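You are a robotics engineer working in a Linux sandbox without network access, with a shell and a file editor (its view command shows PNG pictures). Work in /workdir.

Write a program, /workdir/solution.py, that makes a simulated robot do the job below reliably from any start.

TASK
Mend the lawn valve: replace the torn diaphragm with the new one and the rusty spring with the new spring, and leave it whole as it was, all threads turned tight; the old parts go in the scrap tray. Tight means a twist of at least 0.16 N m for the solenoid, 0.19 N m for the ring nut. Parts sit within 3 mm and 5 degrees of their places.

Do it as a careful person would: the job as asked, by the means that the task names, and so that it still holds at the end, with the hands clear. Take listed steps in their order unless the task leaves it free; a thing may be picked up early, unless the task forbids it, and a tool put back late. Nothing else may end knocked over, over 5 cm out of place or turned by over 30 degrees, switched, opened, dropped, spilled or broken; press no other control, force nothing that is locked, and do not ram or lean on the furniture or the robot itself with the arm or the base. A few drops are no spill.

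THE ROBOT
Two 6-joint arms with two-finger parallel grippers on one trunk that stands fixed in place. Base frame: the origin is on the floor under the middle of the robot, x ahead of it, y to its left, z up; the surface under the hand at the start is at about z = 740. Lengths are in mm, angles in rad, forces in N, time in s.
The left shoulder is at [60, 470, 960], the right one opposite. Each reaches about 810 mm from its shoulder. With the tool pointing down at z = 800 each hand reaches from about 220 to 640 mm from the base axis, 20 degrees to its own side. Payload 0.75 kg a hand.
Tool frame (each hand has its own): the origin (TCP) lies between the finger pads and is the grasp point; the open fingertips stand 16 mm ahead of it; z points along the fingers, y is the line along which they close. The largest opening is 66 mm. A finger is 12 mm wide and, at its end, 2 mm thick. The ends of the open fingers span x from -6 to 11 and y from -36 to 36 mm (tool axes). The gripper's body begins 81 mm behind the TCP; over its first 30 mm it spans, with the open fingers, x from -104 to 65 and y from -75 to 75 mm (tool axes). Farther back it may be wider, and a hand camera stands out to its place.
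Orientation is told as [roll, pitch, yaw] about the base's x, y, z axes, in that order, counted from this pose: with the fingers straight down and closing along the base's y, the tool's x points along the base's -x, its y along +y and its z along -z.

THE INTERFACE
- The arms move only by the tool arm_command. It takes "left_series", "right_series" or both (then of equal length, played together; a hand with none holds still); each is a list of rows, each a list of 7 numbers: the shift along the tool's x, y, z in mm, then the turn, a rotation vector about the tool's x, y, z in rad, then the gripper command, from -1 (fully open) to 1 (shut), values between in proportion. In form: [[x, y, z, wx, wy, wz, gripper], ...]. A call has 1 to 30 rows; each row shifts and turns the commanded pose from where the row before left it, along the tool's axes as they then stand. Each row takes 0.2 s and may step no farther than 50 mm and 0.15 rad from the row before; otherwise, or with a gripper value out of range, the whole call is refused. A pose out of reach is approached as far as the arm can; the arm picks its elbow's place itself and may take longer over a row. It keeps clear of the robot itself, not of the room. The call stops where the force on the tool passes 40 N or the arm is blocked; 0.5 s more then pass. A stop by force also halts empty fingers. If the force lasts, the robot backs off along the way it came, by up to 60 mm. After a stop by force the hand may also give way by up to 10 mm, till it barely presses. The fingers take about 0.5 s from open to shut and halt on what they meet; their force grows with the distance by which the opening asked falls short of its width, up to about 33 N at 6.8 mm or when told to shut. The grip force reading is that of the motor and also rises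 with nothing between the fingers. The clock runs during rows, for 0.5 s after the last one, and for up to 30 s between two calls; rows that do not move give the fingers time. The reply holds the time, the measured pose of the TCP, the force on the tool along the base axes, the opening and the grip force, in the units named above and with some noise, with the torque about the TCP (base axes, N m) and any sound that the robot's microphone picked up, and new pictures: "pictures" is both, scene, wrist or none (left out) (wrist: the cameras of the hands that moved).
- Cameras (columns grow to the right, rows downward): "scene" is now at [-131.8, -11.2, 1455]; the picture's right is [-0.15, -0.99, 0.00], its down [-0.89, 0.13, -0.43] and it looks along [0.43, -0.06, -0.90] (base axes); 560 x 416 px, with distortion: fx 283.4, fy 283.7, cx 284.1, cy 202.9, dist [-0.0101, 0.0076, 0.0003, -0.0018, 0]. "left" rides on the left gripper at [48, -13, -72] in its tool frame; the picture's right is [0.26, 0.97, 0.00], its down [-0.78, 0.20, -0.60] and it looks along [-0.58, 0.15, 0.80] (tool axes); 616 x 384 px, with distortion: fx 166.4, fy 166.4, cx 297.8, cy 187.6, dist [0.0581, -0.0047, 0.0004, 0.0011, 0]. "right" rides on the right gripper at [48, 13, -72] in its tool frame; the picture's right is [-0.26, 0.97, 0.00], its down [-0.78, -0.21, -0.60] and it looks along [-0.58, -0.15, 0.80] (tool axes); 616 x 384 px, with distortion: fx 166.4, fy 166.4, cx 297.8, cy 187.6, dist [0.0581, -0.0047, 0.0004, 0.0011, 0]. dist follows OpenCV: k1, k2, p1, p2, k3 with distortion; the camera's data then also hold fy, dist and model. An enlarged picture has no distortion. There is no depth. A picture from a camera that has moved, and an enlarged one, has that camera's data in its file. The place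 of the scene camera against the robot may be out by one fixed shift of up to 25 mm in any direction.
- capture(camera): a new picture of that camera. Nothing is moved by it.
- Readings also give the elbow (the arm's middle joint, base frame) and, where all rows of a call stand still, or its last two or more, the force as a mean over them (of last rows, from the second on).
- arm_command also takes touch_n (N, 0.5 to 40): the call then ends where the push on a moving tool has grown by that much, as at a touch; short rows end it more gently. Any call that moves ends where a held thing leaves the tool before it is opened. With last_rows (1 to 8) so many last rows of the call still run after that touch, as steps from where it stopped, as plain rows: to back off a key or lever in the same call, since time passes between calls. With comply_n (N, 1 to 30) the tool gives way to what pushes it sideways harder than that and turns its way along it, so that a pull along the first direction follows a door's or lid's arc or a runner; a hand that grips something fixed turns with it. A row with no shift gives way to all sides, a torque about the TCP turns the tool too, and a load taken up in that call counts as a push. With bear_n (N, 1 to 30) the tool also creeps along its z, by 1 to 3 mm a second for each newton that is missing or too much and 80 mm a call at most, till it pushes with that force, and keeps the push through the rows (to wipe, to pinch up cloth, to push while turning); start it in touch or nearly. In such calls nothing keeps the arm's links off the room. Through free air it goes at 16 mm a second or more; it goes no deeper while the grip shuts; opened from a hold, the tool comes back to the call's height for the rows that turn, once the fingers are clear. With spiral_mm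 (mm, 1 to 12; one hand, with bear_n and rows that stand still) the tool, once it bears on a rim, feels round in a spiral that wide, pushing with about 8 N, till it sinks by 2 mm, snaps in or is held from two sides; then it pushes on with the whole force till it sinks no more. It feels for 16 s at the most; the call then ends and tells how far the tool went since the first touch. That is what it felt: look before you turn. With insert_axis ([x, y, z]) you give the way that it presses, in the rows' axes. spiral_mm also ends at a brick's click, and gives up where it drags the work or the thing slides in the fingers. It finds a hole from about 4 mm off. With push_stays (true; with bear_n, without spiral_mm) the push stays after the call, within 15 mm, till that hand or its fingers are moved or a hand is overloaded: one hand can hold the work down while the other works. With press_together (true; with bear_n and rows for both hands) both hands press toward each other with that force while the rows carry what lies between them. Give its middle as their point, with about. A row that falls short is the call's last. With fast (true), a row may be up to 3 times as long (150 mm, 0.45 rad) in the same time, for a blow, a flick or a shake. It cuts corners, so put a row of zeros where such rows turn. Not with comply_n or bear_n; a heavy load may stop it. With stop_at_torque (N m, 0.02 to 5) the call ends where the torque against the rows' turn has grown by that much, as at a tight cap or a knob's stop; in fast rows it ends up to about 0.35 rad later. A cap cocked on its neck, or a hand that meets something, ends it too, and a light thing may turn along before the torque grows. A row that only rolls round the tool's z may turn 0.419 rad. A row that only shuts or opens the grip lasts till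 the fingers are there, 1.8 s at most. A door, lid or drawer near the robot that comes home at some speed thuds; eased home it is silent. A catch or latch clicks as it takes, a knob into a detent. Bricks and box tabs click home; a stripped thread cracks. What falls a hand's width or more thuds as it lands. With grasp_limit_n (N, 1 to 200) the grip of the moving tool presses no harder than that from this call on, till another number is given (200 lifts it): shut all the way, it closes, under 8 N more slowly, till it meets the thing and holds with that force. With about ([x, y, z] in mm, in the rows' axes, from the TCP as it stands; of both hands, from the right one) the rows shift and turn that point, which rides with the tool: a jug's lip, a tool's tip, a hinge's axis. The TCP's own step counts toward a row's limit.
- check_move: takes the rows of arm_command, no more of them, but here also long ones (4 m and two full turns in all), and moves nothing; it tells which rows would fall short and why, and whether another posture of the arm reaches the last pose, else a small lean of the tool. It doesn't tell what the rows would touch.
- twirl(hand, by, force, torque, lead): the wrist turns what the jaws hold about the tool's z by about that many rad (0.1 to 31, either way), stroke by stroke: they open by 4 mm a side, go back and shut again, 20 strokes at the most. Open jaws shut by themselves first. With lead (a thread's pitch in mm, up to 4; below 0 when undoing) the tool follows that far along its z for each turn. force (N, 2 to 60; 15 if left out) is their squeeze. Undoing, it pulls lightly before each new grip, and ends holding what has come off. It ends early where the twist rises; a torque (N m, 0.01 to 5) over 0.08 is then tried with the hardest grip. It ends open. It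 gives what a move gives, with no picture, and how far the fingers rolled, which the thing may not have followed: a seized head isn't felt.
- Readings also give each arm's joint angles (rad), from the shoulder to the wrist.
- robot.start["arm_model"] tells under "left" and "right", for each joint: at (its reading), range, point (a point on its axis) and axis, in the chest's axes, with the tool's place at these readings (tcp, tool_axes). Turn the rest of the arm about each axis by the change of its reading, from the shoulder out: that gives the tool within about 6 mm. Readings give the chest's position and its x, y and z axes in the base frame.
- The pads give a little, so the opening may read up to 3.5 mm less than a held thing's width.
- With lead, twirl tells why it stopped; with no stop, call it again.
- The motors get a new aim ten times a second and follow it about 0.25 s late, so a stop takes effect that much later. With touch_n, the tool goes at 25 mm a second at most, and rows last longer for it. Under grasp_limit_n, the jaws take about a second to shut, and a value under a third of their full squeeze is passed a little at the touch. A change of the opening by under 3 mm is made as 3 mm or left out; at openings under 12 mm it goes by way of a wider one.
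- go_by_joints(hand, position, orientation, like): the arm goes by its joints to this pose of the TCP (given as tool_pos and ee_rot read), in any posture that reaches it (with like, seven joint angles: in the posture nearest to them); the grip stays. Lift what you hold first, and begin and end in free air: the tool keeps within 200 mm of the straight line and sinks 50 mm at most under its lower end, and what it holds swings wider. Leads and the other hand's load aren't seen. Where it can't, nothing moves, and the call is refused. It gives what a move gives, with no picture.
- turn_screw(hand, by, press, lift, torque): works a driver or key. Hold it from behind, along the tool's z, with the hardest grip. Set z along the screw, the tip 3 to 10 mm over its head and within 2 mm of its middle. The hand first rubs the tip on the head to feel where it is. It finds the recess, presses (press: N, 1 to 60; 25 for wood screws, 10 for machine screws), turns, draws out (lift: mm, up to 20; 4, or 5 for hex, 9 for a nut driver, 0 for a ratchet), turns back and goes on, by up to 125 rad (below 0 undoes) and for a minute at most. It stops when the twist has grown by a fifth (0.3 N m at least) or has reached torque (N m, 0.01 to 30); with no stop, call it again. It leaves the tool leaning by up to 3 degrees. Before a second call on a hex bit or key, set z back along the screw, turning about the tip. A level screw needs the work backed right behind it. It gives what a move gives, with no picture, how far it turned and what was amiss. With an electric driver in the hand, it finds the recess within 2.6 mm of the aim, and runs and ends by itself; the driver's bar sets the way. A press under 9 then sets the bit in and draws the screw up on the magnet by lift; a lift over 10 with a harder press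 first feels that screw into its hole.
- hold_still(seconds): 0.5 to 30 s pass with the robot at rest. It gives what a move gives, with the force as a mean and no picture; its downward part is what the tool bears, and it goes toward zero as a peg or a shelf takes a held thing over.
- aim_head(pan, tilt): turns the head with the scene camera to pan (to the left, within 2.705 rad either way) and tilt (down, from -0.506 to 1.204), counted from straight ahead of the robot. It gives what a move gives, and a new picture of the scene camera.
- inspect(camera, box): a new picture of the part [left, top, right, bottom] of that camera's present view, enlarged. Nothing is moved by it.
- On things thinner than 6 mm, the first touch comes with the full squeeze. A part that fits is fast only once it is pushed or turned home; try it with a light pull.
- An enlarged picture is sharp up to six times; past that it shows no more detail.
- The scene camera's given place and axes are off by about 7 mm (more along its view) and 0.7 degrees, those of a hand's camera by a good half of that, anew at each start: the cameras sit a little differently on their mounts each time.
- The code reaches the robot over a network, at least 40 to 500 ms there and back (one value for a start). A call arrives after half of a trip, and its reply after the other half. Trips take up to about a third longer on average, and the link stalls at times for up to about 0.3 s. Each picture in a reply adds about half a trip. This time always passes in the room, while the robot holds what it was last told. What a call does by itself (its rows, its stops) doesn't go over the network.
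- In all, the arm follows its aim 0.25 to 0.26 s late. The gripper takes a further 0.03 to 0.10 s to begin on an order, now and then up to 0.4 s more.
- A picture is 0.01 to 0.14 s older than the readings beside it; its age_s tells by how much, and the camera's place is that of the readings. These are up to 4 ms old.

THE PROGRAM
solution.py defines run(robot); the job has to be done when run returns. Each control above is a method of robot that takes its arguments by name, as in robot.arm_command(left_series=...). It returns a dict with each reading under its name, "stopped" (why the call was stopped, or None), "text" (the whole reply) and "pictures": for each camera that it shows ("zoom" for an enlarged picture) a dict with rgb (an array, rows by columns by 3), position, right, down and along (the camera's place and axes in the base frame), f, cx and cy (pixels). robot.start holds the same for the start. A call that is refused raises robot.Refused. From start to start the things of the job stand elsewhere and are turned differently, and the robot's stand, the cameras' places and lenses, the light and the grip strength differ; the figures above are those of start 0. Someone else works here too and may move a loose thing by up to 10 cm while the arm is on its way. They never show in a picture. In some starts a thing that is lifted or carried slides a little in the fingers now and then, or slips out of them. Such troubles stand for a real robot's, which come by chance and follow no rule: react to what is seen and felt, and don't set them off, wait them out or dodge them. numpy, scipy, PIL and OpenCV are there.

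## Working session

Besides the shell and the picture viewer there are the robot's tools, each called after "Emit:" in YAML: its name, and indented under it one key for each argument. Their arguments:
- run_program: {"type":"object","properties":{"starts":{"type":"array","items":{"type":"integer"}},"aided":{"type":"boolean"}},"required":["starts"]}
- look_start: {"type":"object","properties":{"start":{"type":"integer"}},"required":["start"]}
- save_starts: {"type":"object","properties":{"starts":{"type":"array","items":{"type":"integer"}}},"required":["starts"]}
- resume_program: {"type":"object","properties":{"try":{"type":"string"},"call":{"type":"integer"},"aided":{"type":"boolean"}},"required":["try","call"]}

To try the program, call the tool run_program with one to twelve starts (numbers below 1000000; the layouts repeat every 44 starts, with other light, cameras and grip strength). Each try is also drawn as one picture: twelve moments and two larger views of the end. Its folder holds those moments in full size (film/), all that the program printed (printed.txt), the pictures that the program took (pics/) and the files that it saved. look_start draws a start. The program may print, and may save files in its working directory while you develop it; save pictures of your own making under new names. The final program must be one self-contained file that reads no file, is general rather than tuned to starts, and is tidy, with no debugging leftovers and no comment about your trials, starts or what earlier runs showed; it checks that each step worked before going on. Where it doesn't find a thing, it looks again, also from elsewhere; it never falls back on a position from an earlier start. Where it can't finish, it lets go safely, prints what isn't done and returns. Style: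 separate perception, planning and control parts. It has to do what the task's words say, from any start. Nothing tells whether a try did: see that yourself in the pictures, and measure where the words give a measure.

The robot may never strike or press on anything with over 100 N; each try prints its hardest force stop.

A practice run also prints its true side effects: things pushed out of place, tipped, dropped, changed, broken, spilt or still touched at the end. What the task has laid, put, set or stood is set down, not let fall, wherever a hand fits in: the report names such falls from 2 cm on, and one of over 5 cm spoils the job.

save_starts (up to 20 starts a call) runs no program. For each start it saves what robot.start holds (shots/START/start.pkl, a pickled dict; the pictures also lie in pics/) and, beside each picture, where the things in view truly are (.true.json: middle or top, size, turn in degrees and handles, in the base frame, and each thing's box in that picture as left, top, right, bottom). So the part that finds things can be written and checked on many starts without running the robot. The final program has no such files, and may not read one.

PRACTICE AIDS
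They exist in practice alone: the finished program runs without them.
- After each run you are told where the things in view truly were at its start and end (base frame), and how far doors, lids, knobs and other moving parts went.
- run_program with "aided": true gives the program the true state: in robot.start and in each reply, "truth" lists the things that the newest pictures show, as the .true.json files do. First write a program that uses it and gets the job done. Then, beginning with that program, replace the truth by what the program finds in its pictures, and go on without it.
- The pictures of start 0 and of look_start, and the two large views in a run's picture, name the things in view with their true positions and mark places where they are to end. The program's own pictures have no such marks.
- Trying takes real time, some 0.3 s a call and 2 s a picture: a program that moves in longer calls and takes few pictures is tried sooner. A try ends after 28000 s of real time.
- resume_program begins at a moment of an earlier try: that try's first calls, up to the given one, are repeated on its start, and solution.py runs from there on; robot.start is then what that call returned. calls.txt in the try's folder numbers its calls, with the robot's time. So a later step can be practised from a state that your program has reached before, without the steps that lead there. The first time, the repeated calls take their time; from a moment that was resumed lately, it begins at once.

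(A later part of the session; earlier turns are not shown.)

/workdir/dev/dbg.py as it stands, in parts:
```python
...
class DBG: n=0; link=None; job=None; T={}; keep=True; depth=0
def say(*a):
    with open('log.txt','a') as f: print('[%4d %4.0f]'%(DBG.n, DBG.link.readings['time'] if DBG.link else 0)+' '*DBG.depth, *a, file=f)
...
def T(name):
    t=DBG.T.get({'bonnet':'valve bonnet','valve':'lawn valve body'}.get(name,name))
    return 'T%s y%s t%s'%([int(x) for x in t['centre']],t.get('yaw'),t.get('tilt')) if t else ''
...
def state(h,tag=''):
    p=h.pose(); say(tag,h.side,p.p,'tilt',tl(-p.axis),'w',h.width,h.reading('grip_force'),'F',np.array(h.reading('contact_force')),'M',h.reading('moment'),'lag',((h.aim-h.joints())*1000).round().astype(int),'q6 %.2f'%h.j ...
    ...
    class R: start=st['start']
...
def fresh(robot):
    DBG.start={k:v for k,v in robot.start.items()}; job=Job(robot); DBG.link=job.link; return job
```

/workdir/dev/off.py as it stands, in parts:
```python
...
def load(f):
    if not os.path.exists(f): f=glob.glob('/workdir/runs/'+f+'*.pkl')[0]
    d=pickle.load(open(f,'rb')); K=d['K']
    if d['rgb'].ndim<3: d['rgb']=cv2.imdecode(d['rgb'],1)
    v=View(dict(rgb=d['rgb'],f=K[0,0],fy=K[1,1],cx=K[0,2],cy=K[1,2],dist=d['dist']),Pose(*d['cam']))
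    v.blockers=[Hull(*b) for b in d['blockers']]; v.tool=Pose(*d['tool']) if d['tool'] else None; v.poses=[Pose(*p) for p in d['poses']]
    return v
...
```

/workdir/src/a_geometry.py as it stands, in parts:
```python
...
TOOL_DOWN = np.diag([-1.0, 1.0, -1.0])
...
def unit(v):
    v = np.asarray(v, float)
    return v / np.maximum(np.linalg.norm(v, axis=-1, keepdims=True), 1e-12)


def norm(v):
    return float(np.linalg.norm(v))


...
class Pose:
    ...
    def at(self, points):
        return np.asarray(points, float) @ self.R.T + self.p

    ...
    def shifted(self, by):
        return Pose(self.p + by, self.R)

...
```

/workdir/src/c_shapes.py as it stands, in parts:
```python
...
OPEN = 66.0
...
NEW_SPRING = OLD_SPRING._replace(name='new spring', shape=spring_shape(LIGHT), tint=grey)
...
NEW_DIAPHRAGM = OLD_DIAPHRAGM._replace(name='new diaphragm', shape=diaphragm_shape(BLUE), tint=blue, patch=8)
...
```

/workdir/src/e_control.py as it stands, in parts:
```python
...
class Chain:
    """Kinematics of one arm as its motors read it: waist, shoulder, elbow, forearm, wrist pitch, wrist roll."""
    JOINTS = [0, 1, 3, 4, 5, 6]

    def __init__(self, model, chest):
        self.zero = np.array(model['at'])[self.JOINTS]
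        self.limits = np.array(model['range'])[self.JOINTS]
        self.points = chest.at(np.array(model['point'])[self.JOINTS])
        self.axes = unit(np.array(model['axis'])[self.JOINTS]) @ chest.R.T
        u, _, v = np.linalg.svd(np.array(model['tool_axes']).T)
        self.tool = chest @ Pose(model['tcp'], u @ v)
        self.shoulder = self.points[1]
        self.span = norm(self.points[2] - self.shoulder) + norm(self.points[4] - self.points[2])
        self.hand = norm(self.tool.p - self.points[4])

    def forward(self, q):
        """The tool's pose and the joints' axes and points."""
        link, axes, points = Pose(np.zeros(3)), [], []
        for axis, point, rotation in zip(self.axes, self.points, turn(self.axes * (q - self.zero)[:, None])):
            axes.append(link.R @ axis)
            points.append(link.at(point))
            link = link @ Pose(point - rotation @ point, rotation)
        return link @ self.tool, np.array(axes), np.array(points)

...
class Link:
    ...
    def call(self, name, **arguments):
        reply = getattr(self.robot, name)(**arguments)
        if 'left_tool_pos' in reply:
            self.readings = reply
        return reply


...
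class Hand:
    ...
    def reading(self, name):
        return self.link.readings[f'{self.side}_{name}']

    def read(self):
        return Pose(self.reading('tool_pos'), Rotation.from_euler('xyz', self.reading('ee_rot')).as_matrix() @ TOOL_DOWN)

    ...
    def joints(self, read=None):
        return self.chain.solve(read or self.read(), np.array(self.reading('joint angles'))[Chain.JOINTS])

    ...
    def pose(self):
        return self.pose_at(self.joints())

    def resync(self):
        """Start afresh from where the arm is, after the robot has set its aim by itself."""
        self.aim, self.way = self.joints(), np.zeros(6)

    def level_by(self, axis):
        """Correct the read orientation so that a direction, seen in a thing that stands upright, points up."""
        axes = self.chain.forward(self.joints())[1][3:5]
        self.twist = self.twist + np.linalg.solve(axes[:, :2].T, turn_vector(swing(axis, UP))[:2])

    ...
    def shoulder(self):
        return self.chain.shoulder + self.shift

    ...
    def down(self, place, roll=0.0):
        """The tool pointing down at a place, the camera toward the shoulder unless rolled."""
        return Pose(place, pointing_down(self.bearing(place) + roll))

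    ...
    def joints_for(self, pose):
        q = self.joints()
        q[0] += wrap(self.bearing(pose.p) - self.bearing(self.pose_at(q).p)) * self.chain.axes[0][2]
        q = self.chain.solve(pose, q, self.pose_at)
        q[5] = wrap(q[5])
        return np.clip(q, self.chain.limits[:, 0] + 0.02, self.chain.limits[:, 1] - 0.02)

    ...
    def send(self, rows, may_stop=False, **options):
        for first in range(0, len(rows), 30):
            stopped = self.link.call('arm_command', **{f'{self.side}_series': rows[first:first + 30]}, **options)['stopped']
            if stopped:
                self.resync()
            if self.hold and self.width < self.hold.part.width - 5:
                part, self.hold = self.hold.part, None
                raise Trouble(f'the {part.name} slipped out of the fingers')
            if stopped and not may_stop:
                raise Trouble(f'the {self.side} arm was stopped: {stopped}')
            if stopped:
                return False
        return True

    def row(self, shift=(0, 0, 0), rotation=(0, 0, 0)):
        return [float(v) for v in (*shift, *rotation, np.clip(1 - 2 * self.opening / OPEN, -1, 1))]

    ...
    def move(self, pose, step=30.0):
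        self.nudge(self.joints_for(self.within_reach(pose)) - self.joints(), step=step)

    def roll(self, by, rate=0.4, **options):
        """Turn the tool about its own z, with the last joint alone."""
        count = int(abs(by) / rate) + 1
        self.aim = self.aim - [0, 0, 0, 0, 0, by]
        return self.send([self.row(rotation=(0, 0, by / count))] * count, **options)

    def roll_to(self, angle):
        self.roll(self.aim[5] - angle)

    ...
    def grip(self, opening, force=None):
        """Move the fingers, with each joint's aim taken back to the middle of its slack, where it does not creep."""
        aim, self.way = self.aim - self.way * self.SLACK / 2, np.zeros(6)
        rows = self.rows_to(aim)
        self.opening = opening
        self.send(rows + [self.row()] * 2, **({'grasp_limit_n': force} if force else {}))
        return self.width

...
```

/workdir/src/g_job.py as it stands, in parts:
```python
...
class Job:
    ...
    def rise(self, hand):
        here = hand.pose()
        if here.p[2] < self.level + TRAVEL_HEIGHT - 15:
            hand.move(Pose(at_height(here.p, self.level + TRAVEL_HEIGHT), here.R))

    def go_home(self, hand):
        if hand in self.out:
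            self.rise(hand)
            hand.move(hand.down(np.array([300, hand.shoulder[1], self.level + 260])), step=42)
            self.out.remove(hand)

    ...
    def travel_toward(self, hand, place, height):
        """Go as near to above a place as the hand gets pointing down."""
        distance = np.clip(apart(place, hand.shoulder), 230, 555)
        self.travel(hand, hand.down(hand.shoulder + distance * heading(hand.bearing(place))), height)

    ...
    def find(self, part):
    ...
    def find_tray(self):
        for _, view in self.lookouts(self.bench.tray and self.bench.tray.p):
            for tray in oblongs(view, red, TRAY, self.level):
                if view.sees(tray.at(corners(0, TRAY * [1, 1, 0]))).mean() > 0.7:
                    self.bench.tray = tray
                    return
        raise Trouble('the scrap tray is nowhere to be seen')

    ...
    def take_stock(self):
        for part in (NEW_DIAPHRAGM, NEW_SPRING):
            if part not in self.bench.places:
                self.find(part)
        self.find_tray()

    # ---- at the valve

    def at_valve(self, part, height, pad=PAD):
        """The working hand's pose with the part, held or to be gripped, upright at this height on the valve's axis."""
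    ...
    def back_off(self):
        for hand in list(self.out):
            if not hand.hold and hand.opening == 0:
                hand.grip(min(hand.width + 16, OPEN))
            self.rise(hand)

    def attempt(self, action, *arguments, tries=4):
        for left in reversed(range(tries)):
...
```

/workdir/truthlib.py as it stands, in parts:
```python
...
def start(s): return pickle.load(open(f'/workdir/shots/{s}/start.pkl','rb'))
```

```bash
cd /workdir && cat src/d_find.py dev/dbg.py dev/r0.py build.sh dev/off.py; ls runs; ls runs/020_start0 | head -30
```

```text
# ======================================================================== perception: finding things

class Chart:
    """A grid over the part of the bench that the arms can get at, onto which pictures are laid flat."""

    def __init__(self, level, cell):
        self.cell = cell
        x, y = np.meshgrid(np.arange(120, 760, cell), np.arange(-760, 760, cell), indexing='ij')
        self.points = np.stack([x, y, np.full(x.shape, level)], -1).astype(float)

    def lay(self, view, tint, unseen=0.0):
        seen = view.sees(self.points) & (view.pixels_per_mm(self.points) > 0.2)
        layer = np.full(seen.shape, unseen, np.float32)
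        if seen.any():
            layer[seen] = view.sample(view.project(self.points[seen]), tint(view.smooth).astype(np.float32))
        return layer

    def offsets(self, reach):
        steps = np.arange(-int(reach / self.cell), int(reach / self.cell) + 1) * self.cell
        return np.meshgrid(steps, steps, indexing='ij')

    @staticmethod
    def stands_out(layer, inside, around):
        kernel = inside / inside.sum() - around / around.sum()
        return cv2.filter2D(layer, -1, kernel.astype(np.float32), borderType=cv2.BORDER_REPLICATE)

    def peaks(self, score, least, spacing):
        """Cells of the score's local maxima, best first."""
        cells = np.argwhere((score >= cv2.dilate(score, disc(spacing / self.cell))) & (score > least))
        return sorted(map(tuple, cells), key=lambda cell: -score[cell])


def oblongs(view, tint, size, level):
    """Likely poses of a flat oblong of this half length, half width and height, best first."""
    chart = Chart(level + size[2], 4.0)
    layer = chart.lay(view, tint, unseen=0.4)
    x, y = chart.offsets(norm(size[:2]) + 45)
    yaws, scores = np.arange(24) * np.pi / 24, []
    for c, s in zip(np.cos(yaws), np.sin(yaws)):
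        outside = np.maximum(np.abs(c * x + s * y) - size[0], np.abs(c * y - s * x) - size[1])
        scores.append(chart.stands_out(layer, outside < 0, (outside > 4) & (outside < 30)))
    return [Pose(at_height(chart.points[cell], level), turn(UP * yaws[np.argmax([s[cell] for s in scores])]))
            for cell in chart.peaks(np.max(scores, 0), 0.3, 50)]


def patches(view, part, level):
    """Places on a level where a patch of the part's colour and size stands out, best first."""
    chart = Chart(level + min(part.height / 2, 12), 2.0)
    radius = np.hypot(*chart.offsets(part.patch + 22))
    score = chart.stands_out(chart.lay(view, part.tint), radius < 0.85 * part.patch, radius > part.patch + 8)
    return [at_height(chart.points[cell], level) for cell in chart.peaks(score, 0.15, part.patch + 8)]


def fit_whole_valve(view, guess):
    """The pose of the closed valve, from a camera whose own pose is but roughly known."""
    starts = (guess, slide(view, plate_shape, guess, 35))
    return max((fit([view], whole_valve_shape, start, (12, 6, 3, 1.5, 1.5), 20, 0.1, 0.1) for start in starts),
               key=lambda found: found.share)


def fit_plate(view, guess, reach):
    """Where the valve stands on its known level; the share is zero unless edges in both directions fix it."""
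    start = slide(view, plate_shape, guess, reach)
    start = Pose(view.camera.p + (start.p - view.camera.p) * (guess.p - view.camera.p)[2] / (start.p - view.camera.p)[2], guess.R)
    found = fit([view], plate_shape, start, (max(reach / 2, 4), 4, 2, 1.5), (20, 20, 0.01), 1e-4, 0.2)
    on_ends = np.abs(trace(view, plate_shape, found.pose)[0][:, 0]) > PLATE[0] - 0.1
    return found if min(on_ends.sum(), (~on_ends).sum()) >= 8 else found._replace(share=0.0)


def middle_of(part, pose):
    return pose.at(UP * part.height / 2)


def suited(views, part, pose):
    return [view.wires(middle_of(part, pose)) if part is NEW_SPRING else view for view in views]


def fit_part(views, part, guess, reach):
    """The pose of a part that lies within reach of a guess: as guessed, upright, or in any way that it can lie."""
    views, middle = suited(views, part, guess), middle_of(part, guess)
    others = [tipped(tilt, toward) for tilt in part.tilts for toward in np.arange(7) * 2 * np.pi / 7]
    best = Fit(guess, 0.0, 0)
    for attitude in [guess.R] + [np.eye(3)] * (guess.tilt > 0.05) + others:
        start = slide(views[0], part.shape, Pose(middle - attitude[:, 2] * part.height / 2, attitude), reach)
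        found = fit(views, part.shape, start, (4, 2, 1.2, 0.8), 6.0, 0.15)
        if found.pose.tilt < 0.1:
            found = fit(views, part.shape, Pose(middle_of(part, found.pose) - UP * part.height / 2), (1.5, 0.8), 6.0, 0.01)
        if found.count >= 25 and found.share > best.share + (0.06 if best.pose.tilt < 0.1 else 0):
            best = found
        if best.share > 0.85:
            break
    return best


def fit_held(view, part, held, width):
    """A held part's pose in the tool's axes, near where it was last; the fingers keep it midway between them."""
    view, = suited([view.in_axes_of(view.tool)], part, held)
    shape = squashed(part.shape, (width + 0.9) / STEM_WIDTH) if part in DIAPHRAGMS else part.shape
    found = fit([view], shape, held, (2.5, 1.5, 0.8), (1.5, 0.3, 1.0), (0.01, 0.04))
    if found.share < 0.7:
        for tilt in (0, -0.2, 0.2):
            start = held @ Pose(UP * part.pinch) @ Pose(np.zeros(3), turn([0, tilt, 0])) @ Pose(-UP * part.pinch)
            other = fit([view], shape, slide(view, shape, start, 10), (4, 2, 1.2, 0.8), (4, 1, 4), (0.02, 0.2))
            if other.share > found.share + 0.15:
                found = other
    return found


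# ---- development hooks
import pickle as _pk, os as _os, time as _time, traceback as _tb
from PIL import Image as _Im
np.set_printoptions(precision=1, suppress=True, linewidth=200)
class DBG: n=0; link=None; job=None; T={}; keep=True; depth=0
def say(*a):
    with open('log.txt','a') as f: print('[%4d %4.0f]'%(DBG.n, DBG.link.readings['time'] if DBG.link else 0)+' '*DBG.depth, *a, file=f)
_call=Link.call
def _c(self,name,**kw):
    DBG.link=self; DBG.n+=1
    try: r=_call(self,name,**kw)
    except Exception as e: say('REFUSED',name,str(e)[:200]); raise
    if r.get('stopped'): say('STOPPED',name,r['stopped'])
    for l in r.get('text','').split('\n'):
        if 'heard' in l: say('SOUND',l)
    if name=='check_move' and 'every row is in reach' not in r: say('check_move:',r['text'][-160:].replace('\n',' '))
    for t in r.get('truth',[]) or []:
        if 'centre' in t:
            k=t['name']
            if k=='diffuser': continue
            DBG.T[k]=t
    return r
Link.call=_c
def T(name):
    t=DBG.T.get({'bonnet':'valve bonnet','valve':'lawn valve body'}.get(name,name))
    return 'T%s y%s t%s'%([int(x) for x in t['centre']],t.get('yaw'),t.get('tilt')) if t else ''
def tl(axis): return np.degrees(turn_vector(swing(UP,axis))[:2])
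def state(h,tag=''):
    p=h.pose(); say(tag,h.side,p.p,'tilt',tl(-p.axis),'w',h.width,h.reading('grip_force'),'F',np.array(h.reading('contact_force')),'M',h.reading('moment'),'lag',((h.aim-h.joints())*1000).round().astype(int),'q6 %.2f'%h.joints()[5])
def keep(view,name,items=(),scale=1):
    if not DBG.keep: return
    im=view.rgb.copy()
    for shape,pose in items:
        for p in trace(view,shape,pose)[1]: cv2.circle(im,tuple(np.round(p*16).astype(int)),14,(255,0,255),-1,cv2.LINE_AA,4)
    name=name.replace(' ','_'); k=0
    while _os.path.exists(f'z_{DBG.n:04d}_{name}{k}.jpg'): k+=1
    _Im.fromarray(im).save(f'z_{DBG.n:04d}_{name}{k}.jpg',quality=88)
    _pk.dump(dict(rgb=cv2.imencode('.jpg',view.rgb,[1,95])[1],cam=(view.camera.p,view.camera.R),K=view.matrix,dist=view.dist,tool=(view.tool.p,view.tool.R) if hasattr(view,'tool') else None,blockers=[(b.normals,b.offsets) for b in view.blockers],poses=[(p.p,p.R) for s,p in items]),open(f'z_{DBG.n:04d}_{name}{k}.pkl','wb'))
def _wrapf(name,after):
    f=globals()[name]
    def g(*a,**k):
        r=f(*a,**k); after(r,*a,**k); return r
    globals()[name]=g
def _fp(r,views,part,guess,reach):
    say('fit_part',part.name,len(views),middle_of(part,r.pose),'d',middle_of(part,r.pose)-middle_of(part,guess),'tilt',tl(r.pose.axis),'share %.2f'%r.share,r.count,T(part.name))
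    for v in views: keep(v,part.name,[(part.shape,r.pose),(part.shape,guess)][:1])
def _fh(r,view,part,held,width):
    say('fit_held',part.name,'pinch',r.pose.at(UP*part.pinch),'d',r.pose.at(UP*part.pinch)-held.at(UP*part.pinch),'lean %.1f was %.1f'%tuple(np.degrees(np.arctan2(p.axis[0],-p.axis[2])) for p in (r.pose,held)),'share %.2f'%r.share,r.count,'w',width,T(part.name))
    keep(view,'held_'+part.name,[(squashed(part.shape,(width+.9)/STEM_WIDTH) if part in DIAPHRAGMS else part.shape,view.tool@r.pose)])
def _fl(r,view,guess,reach):
    say('plate',r.pose.p,'d',(r.pose.p-guess.p)[:2],'yaw %.1f'%np.degrees(r.pose.yaw),'share %.2f'%r.share,r.count,T('valve'))
    if r.share<0.75: keep(view,'plate',[(plate_shape,r.pose)])
def _fw(r,view,guess):
    say('whole',r.pose.p,'tilt',tl(r.pose.axis),'share %.2f'%r.share,T('valve'))
    if r.share<0.75: keep(view,'whole',[(whole_valve_shape,r.pose)])
def _pl(r,bench,part,*h):
    say('places',part.name,[p[:2].astype(int).tolist() for p in r[:4]])
    im=np.dstack([bench.bare*200]*3).astype(np.uint8)
    for k,p in enumerate(r[:4]): cv2.circle(im,(int((p[1]+760)/4),int((p[0]-120)/4)),6-k,(255,0,0),-1)
    _Im.fromarray(im[::-1,::-1]).save(f'z_{DBG.n:04d}_places.png')
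_wrapf('fit_part',_fp); _wrapf('fit_held',_fh); _wrapf('fit_plate',_fl); _wrapf('fit_whole_valve',_fw); _wrapf('free_places',_pl)
def _wrapm(cls,name,after=None,quiet=False):
    f=getattr(cls,name)
    def g(self,*a,**k):
        if not quiet: say('>',name,*[getattr(x,'name',getattr(x,'side','')) for x in a])
        n=DBG.n; DBG.depth+=not quiet
        try: r=f(self,*a,**k)
        except Trouble as e:
            if not getattr(e,'said',0): e.said=1; say('TROUBLE in',name,e)
            raise
        finally: DBG.depth-=not quiet
        if after: after(self,r,DBG.n-n,*a,**k)
        return r
    setattr(cls,name,g)
for _n in ('find','find_tray','find_valve','introduce','take_out','insert','pick','set_down','unscrew_nut'): _wrapm(Job,_n)
_wrapm(Job,'sits',lambda s,r,n,part,h: say('sits',part.name,r,T(part.name),T('valve')),True)
_wrapm(Job,'sight_worker',lambda s,r,n: say('sighted',s.bench.valve.p,'twist',np.degrees(s.worker.twist),'mount',s.worker.mount.p,np.degrees(turn_vector(s.worker.mount.R@s.worker.nominal_mount.R.T)),'dist %.0f'%apart(s.worker.shoulder,s.bench.valve.p)),True)
_wrapm(Job,'squeeze',lambda s,r,n,h,*a,**k: state(h,'gripped'),True)
_wrapm(Job,'best_grasp',lambda s,r,n,h,part,o: say('grasp',h.side,r and (r.p,'tilt',tl(-r.axis),'roll %.1f'%wrap(r.yaw-h.down(r.p).yaw)),'cost %.2f'%o[0][0],n,'checks'),True)
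_wrapm(Hand,'lower',lambda s,r,n,pose,point,**k: (say('lowered short %.1f in %d calls, off'%(r,n),(s.pose().at(point)-pose.at(point))[:2]),state(s)),True)
_wrapm(Hand,'settle',lambda s,r,n,*a,**k: n>8 and say('settle took',n),True)
def snapshot(job,tag):
    nm=lambda p:p.name; P=lambda p:p and (p.p,p.R); b=job.bench
    st=dict(hands=[dict(twist=h.twist,shift=h.shift,mount=P(h.mount),aim=h.aim,way=h.way,opening=h.opening,bias=h.camera_bias,hold=h.hold and (h.hold.part.name,P(h.hold.pose))) for h in job.hands],
      out=[h.side for h in job.out],worker=job.worker.side,head=(job.head.shift,job.head.picture),valve=P(b.valve),tray=P(b.tray),inside=[p.name for p in b.inside],places={k.name:P(v) for k,v in b.places.items()},bare=b.bare,n=DBG.n,start=DBG.start)
    _pk.dump(st,open(f'stash_{tag}.pkl','wb')); say('=== stash',tag,'at call',DBG.n)
def restore(robot,run,tag):
    st=_pk.load(open(f'/workdir/runs/{run}/stash_{tag}.pkl','rb')); DBG.start=st['start']; now=robot.start
    class R: start=st['start']
    job=Job(R); job.link.robot=robot; job.link.readings=now; DBG.link=job.link; DBG.n=st['n']
    parts={p.name:p for p in (NUT,BONNET,*SPRINGS,*DIAPHRAGMS)}
    for h,d in zip(job.hands,st['hands']):
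        h.twist,h.shift,h.mount,h.aim,h.way,h.opening,h.camera_bias=d['twist'],d['shift'],Pose(*d['mount']),d['aim'],d['way'],d['opening'],d['bias']
        h.hold=d['hold'] and Hold(parts[d['hold'][0]],Pose(*d['hold'][1]))
    job.out=[h for h in job.hands if h.side in st['out']]; job.worker=[h for h in job.hands if h.side==st['worker']][0]
    job.head.shift,job.head.picture=st['head']; b=job.bench=Bench(Pose(*st['valve'])); b.tray=st['tray'] and Pose(*st['tray'])
    b.inside=[parts[n] for n in st['inside']]; b.places={parts[k]:Pose(*v) for k,v in st['places'].items()}; b.bare=st['bare']
    return job
def play(job,first=0,last=99):
    DBG.job=job
    try:
        for k,(name,action,*args) in enumerate(job.steps()):
            if first<=k<=last:
                say('#### step',k,name); job.attempt(action,*args); snapshot(job,k+1)
        print('steps done at %.0f s, %d calls'%(job.link.readings['time'],DBG.n)); return True
    except Exception as e:
        say(_tb.format_exc()[-700:]); print('FAILED step',k,name,repr(e)[:150]); return False
def fresh(robot):
    DBG.start={k:v for k,v in robot.start.items()}; job=Job(robot); DBG.link=job.link; return job
def run(robot):
    play(fresh(robot))
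#!/bin/bash
cd /workdir; cat src/*.py dev/dbg.py "$@" > solution.py; python3 -m py_compile solution.py
import glob,pickle,sys,os
exec(''.join(open(f).read() for f in sorted(glob.glob('/workdir/src/*.py'))))
exec(open('/workdir/dev/viz.py').read())
def load(f):
    if not os.path.exists(f): f=glob.glob('/workdir/runs/'+f+'*.pkl')[0]
    d=pickle.load(open(f,'rb')); K=d['K']
    if d['rgb'].ndim<3: d['rgb']=cv2.imdecode(d['rgb'],1)
    v=View(dict(rgb=d['rgb'],f=K[0,0],fy=K[1,1],cx=K[0,2],cy=K[1,2],dist=d['dist']),Pose(*d['cam']))
    v.blockers=[Hull(*b) for b in d['blockers']]; v.tool=Pose(*d['tool']) if d['tool'] else None; v.poses=[Pose(*p) for p in d['poses']]
    return v
def ring_scan(views,poses,rs,zs,top=12,side=0):
    S=np.zeros((len(rs),len(zs)))
    for v,P in zip(views,poses):
        for i,r in enumerate(rs):
            for j,z in enumerate(zs):
                pts,px,n,c=trace(v,lambda eye: ring_edge(r,z,ANY,72,eye,side),P)
                if len(px)<8: continue
                d=np.linalg.norm(v.sample(px+0.8*n)-v.sample(px-0.8*n),axis=1); S[i,j]+=np.mean(np.tanh(d/25))/len(views)
    from scipy.ndimage import maximum_filter
    pk=np.argwhere((S==maximum_filter(S,5))); pk=sorted(pk,key=lambda k:-S[tuple(k)])[:top]
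    return [(round(float(rs[i]),2),round(float(zs[j]),2),round(float(S[i,j]),2)) for i,j in pk]
002_start1
005_start0
006_start0
007_start0
008_start0
009_start0
009_start13
010_start0
011_start0
012_start0
013_start0
014_start0
015_start0
016_start0
017_start0
018_start0
018_start1
018_start11
018_start16
018_start17
018_start23
018_start24
018_start3
018_start30
018_start35
018_start39
018_start5
019_start3
020_start0
calls.txt
film
film.png
log.txt
pics
printed.txt
solution.py
stash_1.pkl
stash_2.pkl
z_0029_new_diaphragm0.jpg
z_0029_new_diaphragm0.pkl
z_0032_new_spring0.jpg
z_0032_new_spring0.pkl
z_0033_new_spring0.jpg
z_0033_new_spring0.pkl
z_0034_new_spring0.jpg
z_0034_new_spring0.pkl
z_0036_new_spring0.jpg
z_0036_new_spring0.pkl
z_0037_new_spring0.jpg
z_0037_new_spring0.pkl
z_0038_new_spring0.jpg
z_0038_new_spring0.pkl
z_0040_new_spring0.jpg
z_0040_new_spring0.pkl
z_0041_new_spring0.jpg
z_0041_new_spring0.pkl
z_0047_plate0.jpg
z_0047_plate0.pkl
z_0051_plate0.jpg
```

```bash
cd /workdir && head -c 2500 runs/020_start0/calls.txt; echo; head -40 runs/020_start0/log.txt | cut -c1-220
```

```text
1 3.0 s arm_command
2 5.5 s arm_command
3 7.0 s aim_head
4 7.9 s inspect
5 11.3 s arm_command
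6 12.5 s arm_command
7 13.0 s inspect
8 13.7 s inspect
9 15.1 s arm_command
10 15.6 s capture
11 18.0 s arm_command
12 18.4 s capture
13 21.9 s arm_command
14 22.3 s capture
15 24.4 s arm_command
16 27.2 s arm_command
17 28.3 s arm_command
18 28.8 s inspect
19 29.5 s inspect
20 30.9 s arm_command
21 31.3 s capture
22 32.8 s arm_command
23 33.3 s capture
24 34.7 s arm_command
25 35.1 s capture
26 40.5 s arm_command
27 42.0 s aim_head
28 42.6 s inspect
29 43.4 s inspect
30 45.1 s aim_head
31 45.8 s inspect
32 46.6 s inspect
33 47.4 s inspect
34 48.1 s inspect
35 48.9 s inspect
36 49.6 s inspect
37 50.5 s inspect
38 51.4 s inspect
39 52.1 s inspect
40 52.9 s inspect
41 53.7 s inspect
42 55.5 s aim_head
43 56.2 s inspect
44 57.0 s inspect
45 57.9 s inspect
46 60.0 s arm_command
47 60.4 s inspect
48 62.4 s arm_command
49 63.8 s arm_command
50 64.2 s capture
51 65.0 s inspect
52 65.7 s inspect
53 67.2 s arm_command
54 67.7 s inspect
55 69.5 s arm_command
56 70.6 s arm_command
57 71.8 s arm_command
58 73.1 s arm_command
59 74.2 s arm_command
60 75.4 s arm_command
61 76.5 s arm_command
62 77.7 s arm_command
63 79.0 s arm_command
64 80.2 s arm_command
65 81.4 s arm_command
66 82.6 s arm_command
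67 83.7 s arm_command
68 84.8 s arm_command
69 86.0 s arm_command
70 87.1 s arm_command
71 88.3 s arm_command
72 89.5 s arm_command
73 91.5 s arm_command
74 92.0 s inspect
75 93.9 s arm_command
76 95.1 s arm_command
77 95.6 s capture
78 96.4 s inspect
79 97.1 s inspect
80 98.4 s arm_command
81 98.9 s inspect
82 101.1 s arm_command
83 102.3 s arm_command
84 103.4 s arm_command
85 104.5 s arm_command
86 105.7 s arm_command
87 106.8 s arm_command
88 108.0 s arm_command
89 109.1 s arm_command
90 110.2 s arm_command
91 111.4 s arm_command
92 112.6 s arm_command
93 113.8 s arm_command
94 114.9 s arm_command
95 116.0 s arm_command
96 117.1 s arm_command
97 118.3 s arm_command
98 119.4 s arm_command
99 120.6 s arm_command
100 121.8 s arm_command
101 125.8 s arm_command
102 128.5 s arm_command
103 128.9 s inspect
104 136.2 s arm_command
105 137.9 s arm_command
106 139.1 s arm_command
107 140.3 s arm_command
108 141.4 s arm_command
109 142.5 s arm_command
110 143.7 s arm_command
111 144.8 s arm_command
112 145.9 s arm_command
113 147.1 s arm_command
114 148.3 s arm_command
115 149.4 s arm_command
116 150.6 s arm_command
117 151.7 s arm_command
118 152.9 s arm_command
119 154.0 s arm_command
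1
[   0    0] #### step 0 find the valve
[   4    7] whole [317.3 -22.7 752.7] tilt [-0.  -1.5] share 0.95 T[305, -13, 775] y-59.0 t0
[   4    7] > introduce right 
[   8   12]  whole [309.6  -2.5 742. ] tilt [ 1.4 -1.5] share 1.00 T[305, -13, 775] y-59.0 t0
[  14   22] > introduce left 
[  19   28]  whole [326.1   0.5 732.7] tilt [ 3.1 -3.5] share 0.97 T[305, -13, 775] y-59.0 t0
[  25   35] === stash 1 at call 25
[  25   35] #### step 1 find the spares and the scrap tray
[  25   35] > find new diaphragm
[  29   42]  fit_part new diaphragm 1 [430.3 167.8 746.3] d [ 4.3  1.8 -5. ] tilt [ 0.2 -0.8] share 1.00 132 T[427, 162, 750] y12.0 t0
[  29   42] > find new spring
[  32   45]  fit_part new spring 1 [444.6 220.1 749.1] d [-5.4 -1.9 -4.2] tilt [ 38.3 -86.5] share 0.38 64 T[284, 215, 760] y-118.0 t0
[  33   45]  fit_part new spring 1 [534.  -12.2 761.8] d [12.  -6.2  8.5] tilt [-98.4 -34.8] share 0.42 64 T[284, 215, 760] y-118.0 t0
[  34   45]  fit_part new spring 1 [ 601.  -276.7  744.3] d [-13.    7.3  -9.1] tilt [ 37.6 -80.5] share 0.20 64 T[284, 215, 760] y-118.0 t0
[  36   45]  fit_part new spring 1 [444.4 220.6 749.4] d [-5.6 -1.4 -4. ] tilt [-0.  0.] share 0.34 64 T[284, 215, 760] y-118.0 t0
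[  37   45]  fit_part new spring 1 [234.4 154.7 753.1] d [ 2.4 -5.3 -0.2] tilt [97.  -9.4] share 0.44 57 T[284, 215, 760] y-118.0 t0
[  38   45]  fit_part new spring 1 [614.  566.  753.4] d [0. 0. 0.] tilt [0. 0.] share 0.00 0 T[284, 215, 760] y-118.0 t0
[  40   45]  fit_part new spring 1 [ 222.  -576.5  743. ] d [-10.   13.5 -10.4] tilt [-3.6 92.9] share 0.23 26 T[284, 215, 760] y-118.0 t0
[  41   45]  fit_part new spring 1 [ 325.9 -287.3  748.1] d [ 1.9 -1.3 -5.2] tilt [ -22. -122.] share 0.83 64 T[284, 215, 760] y-118.0 t0
[  41   45] > find_tray
[  45   56] === stash 2 at call 45
[  45   56] #### step 2 take the measure of the valve
[  47   60] plate [304.1  -9.6 741.9] d [ 0.2 -1.6] yaw 118.8 share 0.00 12 T[305, -13, 775] y-59.0 t0
[  47   60] > find_valve
[  51   64]  plate [527.8 662.  741.9] d [-4.2 18. ] yaw 66.5 share 0.14 106 T[305, -13, 775] y-59.0 t0
[  52   64]  plate [472.5 631.9 741.9] d [ 0.5 15.9] yaw 1.6 share 0.71 66 T[305, -13, 775] y-59.0 t0
[  54   67] plate [475.  631.7 741.9] d [ 2.5 -0.2] yaw 1.5 share 0.71 66 T[305, -13, 775] y-59.0 t0
[  72   90] TROUBLE in settle the left hand did not get within [413.4 719.  -63.5] mm of its place
[  74   92] plate [484.  630.  741.9] d [ 9.  -1.7] yaw 1.5 share 0.00 0 T[305, -13, 775] y-59.0 t0
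[  74   92] > find_valve
[  78   95]  plate [534.1 685.7 741.9] d [ 6.1 37.7] yaw 67.9 share 0.15 106 T[305, -13, 775] y-59.0 t0
[  79   95]  plate [301.   -7.1 741.9] d [1.  0.9] yaw 120.1 share 1.00 36 T[305, -13, 775] y-59.0 t0
[  81   98] plate [301.2  -7.5 741.9] d [ 0.2 -0.3] yaw 120.0 share 0.97 35 T[305, -13, 775] y-59.0 t0
[ 100  122] TROUBLE in settle the left hand did not get within [238.4  72.6 -88.7] mm of its place
[ 103  128] plate [304.7 -14.1 741.9] d [ 3.5 -6.6] yaw 120.6 share 1.00 33 T[305, -13, 775] y-59.0 t0
[ 121  156] TROUBLE in settle the left hand did not get within [231.1  52.9 -52.8] mm of its place
[ 123  161] plate [304.  -12.8 741.9] d [-0.6  1.4] yaw 120.7 share 1.00 32 T[305, -13, 775] y-59.0 t0
[ 141  189] TROUBLE in settle the left hand did not get within [218.3  62.2 -56.9] mm of its place
[ 141  189] 555, in attempt
    return action(*arguments)
```

```bash
cd /workdir && python3 -c "
import pickle,numpy as np
np.set_printoptions(precision=2,suppress=True,linewidth=200)
s=pickle.load(open('shots/0/start.pkl','rb'))
for side in ('left','right'):
    m=s['arm_model'][side]
    print(side,'at',m['at']); print(np.array(m['axis'])); print(np.array(m['range']).T); print(np.array(m['tool_axes']))
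"
```

```text
left at [1.05051, 0.2515, 0.00017, 1.21667, 0.0007, 1.69402, 1.04563]
[[ 0.    0.   -1.  ]
 [ 0.87  0.5   0.  ]
 [ 0.    0.    0.  ]
 [ 0.87  0.5   0.  ]
 [-0.49  0.86 -0.1 ]
 [ 0.87  0.5  -0.  ]
 [ 0.01 -0.02  1.  ]]
[[-3.05 -1.82  0.    0.03 -3.05 -1.83 -3.05]
 [ 3.05  1.22  0.    3.11  3.05  2.2   3.05]]
[[-1.    0.    0.01]
 [ 0.    1.    0.02]
 [-0.01  0.02 -1.  ]]
right at [0.69831, 0.09529, 0.0, 1.43972, -0.00017, 1.62769, 0.69604]
[[ 0.    0.    1.  ]
 [-0.64  0.77  0.  ]
 [ 0.    0.    0.  ]
 [-0.64  0.77  0.  ]
 [ 0.77  0.64  0.04]
 [-0.64  0.77 -0.  ]
 [-0.02 -0.01 -1.  ]]
[[-3.05 -1.82  0.    0.03 -3.05 -1.83 -3.05]
 [ 3.05  1.22  0.    3.11  3.05  2.2   3.05]]
[[-1.   -0.    0.02]
 [-0.    1.   -0.01]
 [-0.02 -0.01 -1.  ]]
```

```bash
cd /workdir && python3 - <<'E'
import re
p='src/e_control.py'; s=open(p).read()
s=s.replace('''    """Kinematics of one arm as its motors read it: waist, shoulder, elbow, forearm, wrist pitch, wrist roll."""
    JOINTS = [0, 1, 3, 4, 5, 6]

    def __init__(self, model, chest):
        self.zero = np.array(model['at'])[self.JOINTS]
        self.limits = np.array(model['range'])[self.JOINTS]
        self.points = chest.at(np.array(model['point'])[self.JOINTS])
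        self.axes = unit(np.array(model['axis'])[self.JOINTS]) @ chest.R.T
''','''    """Kinematics of one arm as its motors read it: waist, shoulder, elbow, forearm, wrist pitch, wrist roll.

    The arms are mirror images; sense makes their joints count alike."""
    JOINTS = [0, 1, 3, 4, 5, 6]

    def __init__(self, model, chest):
        mirror = np.sign(model['axis'][0][2])
        self.sense = np.array([mirror, 1, 1, mirror, 1, -mirror])
        self.zero = self.angles(model['at'])
        self.limits = np.sort(np.array(model['range'])[self.JOINTS] * self.sense[:, None])
        self.points = chest.at(np.array(model['point'])[self.JOINTS])
        self.axes = unit(np.array(model['axis'])[self.JOINTS] * self.sense[:, None]) @ chest.R.T
''')
s=s.replace('''    def forward(self, q):
        """The tool's pose''','''    def angles(self, readings):
        return np.array(readings)[self.JOINTS] * self.sense

    def forward(self, q):
        """The tool's pose''')
s=s.replace("np.array(self.reading('joint angles'))[Chain.JOINTS])","self.chain.angles(self.reading('joint angles')))")
s=s.replace(" * self.chain.axes[0][2]\n","\n")
open(p,'w').write(s)
E
cat > dev/e13.py <<'E'
def run(robot):
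    job=fresh(robot)
    for h in job.hands: job.go_home(h); state(h,'home')
    for h in job.hands:
        job.travel_toward(h,np.array([330,0,0.]),230); state(h,'out')
        for a in (2.1,-2.1): h.roll_to(a); state(h,'rolled')
        q=h.joints_for(h.down(np.array([300,h.shoulder[1],1000.]))); P=h.chain.forward(q)[0]
        like=np.zeros(7); like[Chain.JOINTS]=q*h.chain.sense
        r=job.link.call('go_by_joints',hand=h.side,position=P.p.tolist(),orientation=Rotation.from_matrix(P.R@TOOL_DOWN.T).as_euler('xyz').tolist(),like=like.tolist())
        say(r['text'][:300]); h.aim=q; h.way=np.zeros(6); state(h,'by joints'); job.out=[]
        h.send([h.row()]*2); state(h,'still')
        h.move(h.pose().shifted([20,0,0])); state(h,'moved +20')
        # out of reach: does the command stay?
        h.send([h.row(h.pose().R.T@[45,0,0])]*10); state(h,'far')
        h.send([h.row(h.pose().R.T@[-45,0,0])]*10); state(h,'back')
        r=job.link.call('go_by_joints',hand=h.side,position=P.p.tolist(),orientation=Rotation.from_matrix(P.R@TOOL_DOWN.T).as_euler('xyz').tolist(),like=like.tolist())
        h.aim=q; h.way=np.zeros(6); state(h,'by joints')
E
./build.sh dev/e13.py
```

```text
(no output)
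```

Emit:
run_program:
  starts: [0]
  aided: true

```text
start 0: the program ran to its end; ended at 49 s after 20 calls; force stops 0; side effects: none; picture: runs/021_start0/film.png
truly, at the start (base frame, mm): lawn valve body middle [305.0, -13.0, 775.0], turned -59.0 degrees; new diaphragm middle [427.0, 162.0, 750.0], turned 12.0 degrees; new spring middle [284.0, 215.0, 760.0], turned -118.0 degrees; valve bonnet middle [305.0, -13.0, 823.0], turned -59.0 degrees; solenoid middle [305.0, -13.0, 856.0], turned -59.0 degrees; ring nut middle [305.0, -13.0, 810.0], turned -59.0 degrees; scrap top [379.0, -317.0, 744.0], turned -100.0 degrees; scrap tray middle [379.0, -317.0, 754.0], turned -100.0 degrees; diffuser middle [210.0, -200.0, 752.0], turned -79.0 degrees; valve spares board middle [304.0, 281.0, 744.0], turned -77.0 degrees; leaflet middle [667.0, -93.0, 873.0], turned -90.0 degrees; diffuser middle [410.0, -520.0, 752.0], turned -4.0 degrees
truly, at the end (base frame, mm): lawn valve body middle [305.0, -13.0, 775.0], turned -59.0 degrees; new diaphragm middle [427.0, 162.0, 750.0], turned 12.0 degrees; new spring middle [284.0, 215.0, 760.0], turned -118.0 degrees; valve bonnet middle [305.0, -13.0, 823.0], turned -59.0 degrees; solenoid middle [305.0, -13.0, 856.0], turned -59.0 degrees; ring nut middle [305.0, -13.0, 810.0], turned -59.0 degrees; scrap top [379.0, -317.0, 744.0], turned -100.0 degrees; diffuser middle [410.0, -520.0, 752.0], turned -4.0 degrees; scrap tray middle [379.0, -317.0, 754.0], turned -100.0 degrees; valve spares board middle [304.0, 281.0, 744.0], turned -77.0 degrees; carbon mini cartridge middle [530.0, -560.0, 783.0], turned 10.0 degrees; diffuser middle [210.0, -200.0, 752.0], turned -79.0 degrees
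```

```bash
cd /workdir && cut -c1-230 runs/021_start0/log.txt; cat runs/021_start0/calls.txt | tr '\n' ';'
```

```text
[   1    3] home left [ 299.5  469.6 1000.3] tilt [-1.  -0.4] w 66.0 0.0 F [ 2.7 -0.4  3.1] M [0.05, 0.05, 0.05] lag [-10  -4   0  17   2  15] q6 -0.02
[   2    6] home right [ 299.  -469.3 1000.3] tilt [0.5 0. ] w 66.0 0.0 F [ 5.6 -0.1  1.7] M [-0.08, 0.04, -0.06] lag [ 2 -7  2 -9  1 -6] q6 0.01
[   3    9] out left [325.7  -1.3 964.2] tilt [ 1.7 -0.4] w 66.0 0.1 F [-4.8 10.1 -2.7] M [-0.02, 0.04, 0.05] lag [ -2  -1   5   1 -10  -6] q6 0.03
[   4   11] rolled left [326.5  -3.2 965.2] tilt [ 1.5 -0.6] w 66.0 0.1 F [-3.3  5.1 -0.7] M [0.03, -0.02, -0.06] lag [ -1  -7  20   1 -12  14] q6 2.09
[   5   14] rolled left [326.9  -3.5 964.4] tilt [ 1.4 -0.6] w 66.0 0.0 F [-0.9  0.6  0.7] M [-0.09, -0.05, 0.08] lag [ -2  -8  18   0  -8 -11] q6 -2.09
[   6   17] time: 16.9
left_tool_pos: [299.7, 469.6, 996.3]
left_ee_rot: [0.002, 0.019, -0.012]
left_contact_force: [4.9, -0.2, 2.0]
left_moment: [0.04, 0.07, -0.11]
left_gripper_width: 66.0
left_grip_force: 0.1
left_joint angles: [0.003, -0.358, 0.0, 2.149, -0.003, 1.37, -0.009]
left_elbow: [11.1, 470.0, 1262.
[   6   17] by joints left [299.7 469.6 996.3] tilt [0.1 1.1] w 66.0 0.1 F [ 4.9 -0.2  2. ] M [0.04, 0.07, -0.11] lag [  3 -15  -1  -2  -4   8] q6 -0.01
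[   7   18] still left [299.3 469.6 996.1] tilt [0.1 1.1] w 66.0 0.1 F [ 4.1 -1.1  1.6] M [0.06, 0.07, -0.07] lag [  3 -14  -2  -2  -3   8] q6 -0.01
[   8   19] moved +20 left [316.8 470.1 993.2] tilt [0.1 1.3] w 66.0 0.1 F [-4.5 -0.4 -1.6] M [0.09, 0.09, -0.1] lag [  1   1 -20  -2   0   9] q6 -0.01
[   9   22] far left [613.3 475.4 993.4] tilt [0.1 1.5] w 66.0 0.0 F [-7.3  0.2 -1.3] M [0.07, -0.06, -0.04] lag [   -9 -1225  1793    -3  -590    13] q6 -0.01
[  10   26] back left [165.5 472.3 991.9] tilt [0.1 0.3] w 66.0 0.1 F [ 1.3 -1.2  2.2] M [0.02, -0.07, 0.08] lag [ -18  587 -383   -2 -206   20] q6 -0.02
[  11   27] by joints left [294.4 471.8 994.4] tilt [0.1 1.3] w 66.0 0.1 F [-3.7  0.6 -1.6] M [0.03, 0.06, -0.07] lag [ -7  -1 -19  -1  -4   8] q6 -0.01
[  12   31] out right [328.3  -0.9 963.2] tilt [-1.5 -0.5] w 66.0 0.0 F [ -6.3 -10.9  -3.2] M [0.0, 0.03, -0.08] lag [  1   9 -22   7   8   6] q6 -0.02
[  13   33] rolled right [329.7   1.8 963.9] tilt [-1.2 -0.7] w 66.0 0.0 F [-2.5 -4.2 -0.3] M [0.08, 0.02, -0.07] lag [ 1 -3  3  8  2 14] q6 2.09
[  14   36] rolled right [329.5   1.4 964.1] tilt [-1.5 -0.7] w 66.0 0.1 F [-3.1 -5.5 -1. ] M [-0.07, -0.04, 0.08] lag [  0  -5   8   9  -4 -12] q6 -2.09
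[  15   39] time: 38.7
left_tool_pos: [296.2, 471.0, 995.2]
left_ee_rot: [0.002, 0.019, -0.003]
left_contact_force: [-1.8, 0.3, -0.9]
left_moment: [0.02, 0.05, -0.07]
left_gripper_width: 66.0
left_grip_force: 0.0
left_joint angles: [-0.003, -0.368, 0.0, 2.162, -0.002, 1.367, -0.007]
left_elbow: [7.0, 470.0, 126
[  15   39] by joints right [ 300.1 -468.4  996.6] tilt [-0.1  0.8] w 66.0 0.1 F [5.5 1.6 1.5] M [0.02, 0.07, -0.08] lag [ -8 -13  -1   2   0  12] q6 -0.01
[  16   40] still right [ 299.9 -468.5  996.4] tilt [-0.1  0.8] w 66.0 0.0 F [5.2 1.4 1. ] M [0.01, 0.07, -0.1] lag [ -8 -12  -2   2   0  11] q6 -0.01
[  17   41] moved +20 right [ 316.7 -468.5  992.6] tilt [-0.1  1.5] w 66.0 0.1 F [-5.6  1.  -2. ] M [0.06, 0.02, -0.08] lag [ -7  -1 -20   2  -1  10] q6 -0.01
[  18   44] far right [ 611.2 -467.4  994.1] tilt [-0.2  2.1] w 66.0 0.1 F [-6.8  0.2 -0.8] M [0.04, -0.03, -0.05] lag [   -6 -1243  1833     4  -623     8] q6 -0.01
[  19   47] back right [ 164.5 -470.5  989.3] tilt [-0.2  0.4] w 66.0 0.0 F [1.5 1.7 2.7] M [0.02, -0.05, -0.04] lag [  -3  590 -393    4 -200    5] q6 -0.00
[  20   49] by joints right [ 294.5 -471.1  994.2] tilt [0.  1.2] w 66.0 0.1 F [-4.6 -0.1 -2.5] M [-0.06, 0.07, 0.03] lag [  5   0 -20   0  -1  -3] q6 0.00
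1 3.0 s arm_command;2 5.5 s arm_command;3 8.9 s arm_command;4 11.0 s arm_command;5 14.1 s arm_command;6 16.9 s go_by_joints;7 18.2 s arm_command;8 19.3 s arm_command;9 22.1 s arm_command;10 25.5 s arm_command;11 27.2 s go_by_joints;12 30.6 s arm_command;13 32.8 s arm_command;14 36.0 s arm_command;15 38.7 s go_by_joints;16 40.1 s arm_command;17 41.2 s arm_command;18 43.8 s arm_command;19 47.2 s arm_command;20 48.9 s go_by_joints;
```

```bash
cd /workdir
python3 - <<'E'
p='src/e_control.py'; s=open(p).read()
s=s.replace('''    def level_by(self, axis):''','''    def rebase(self):
        """In free air, tell the robot the aim outright: it cuts short without notice an aim that the arm cannot follow."""
        self.resync()
        pose, like = self.chain.forward(self.aim)[0], np.zeros(7)
        like[Chain.JOINTS] = self.aim * self.chain.sense
        try:
            self.link.call('go_by_joints', hand=self.side, position=pose.p.tolist(), like=like.tolist(),
                           orientation=Rotation.from_matrix(pose.R @ TOOL_DOWN).as_euler('xyz').tolist())
        except self.link.robot.Refused:
            pass

    def level_by(self, axis):''')
s=s.replace('''            if stopped:
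                self.resync()
            if self.hold''','''            if first + 30 >= len(rows) and norm(self.chain.forward(self.aim)[0].p - self.read().p) > 35:
                stopped = stopped or 'it fell short'
            if stopped:
                self.resync()
            if self.hold''')
open(p,'w').write(s)
p='src/g_job.py'; s=open(p).read()
s=s.replace('''                hand.grip(min(hand.width + 16, OPEN))
            self.rise(hand)
''','''                hand.grip(min(hand.width + 16, OPEN))
            self.rise(hand)
            hand.rebase()
''')
s=s.replace('''        for part in (NEW_DIAPHRAGM, NEW_SPRING):
            if part not in self.bench.places:
                self.find(part)
        self.find_tray()
''','''        self.find_tray()
        for part in (NEW_DIAPHRAGM, NEW_SPRING):
            if part not in self.bench.places:
                self.find(part)
''')
open(p,'w').write(s)
E
./build.sh dev/r0.py
```

```text
(no output)
```

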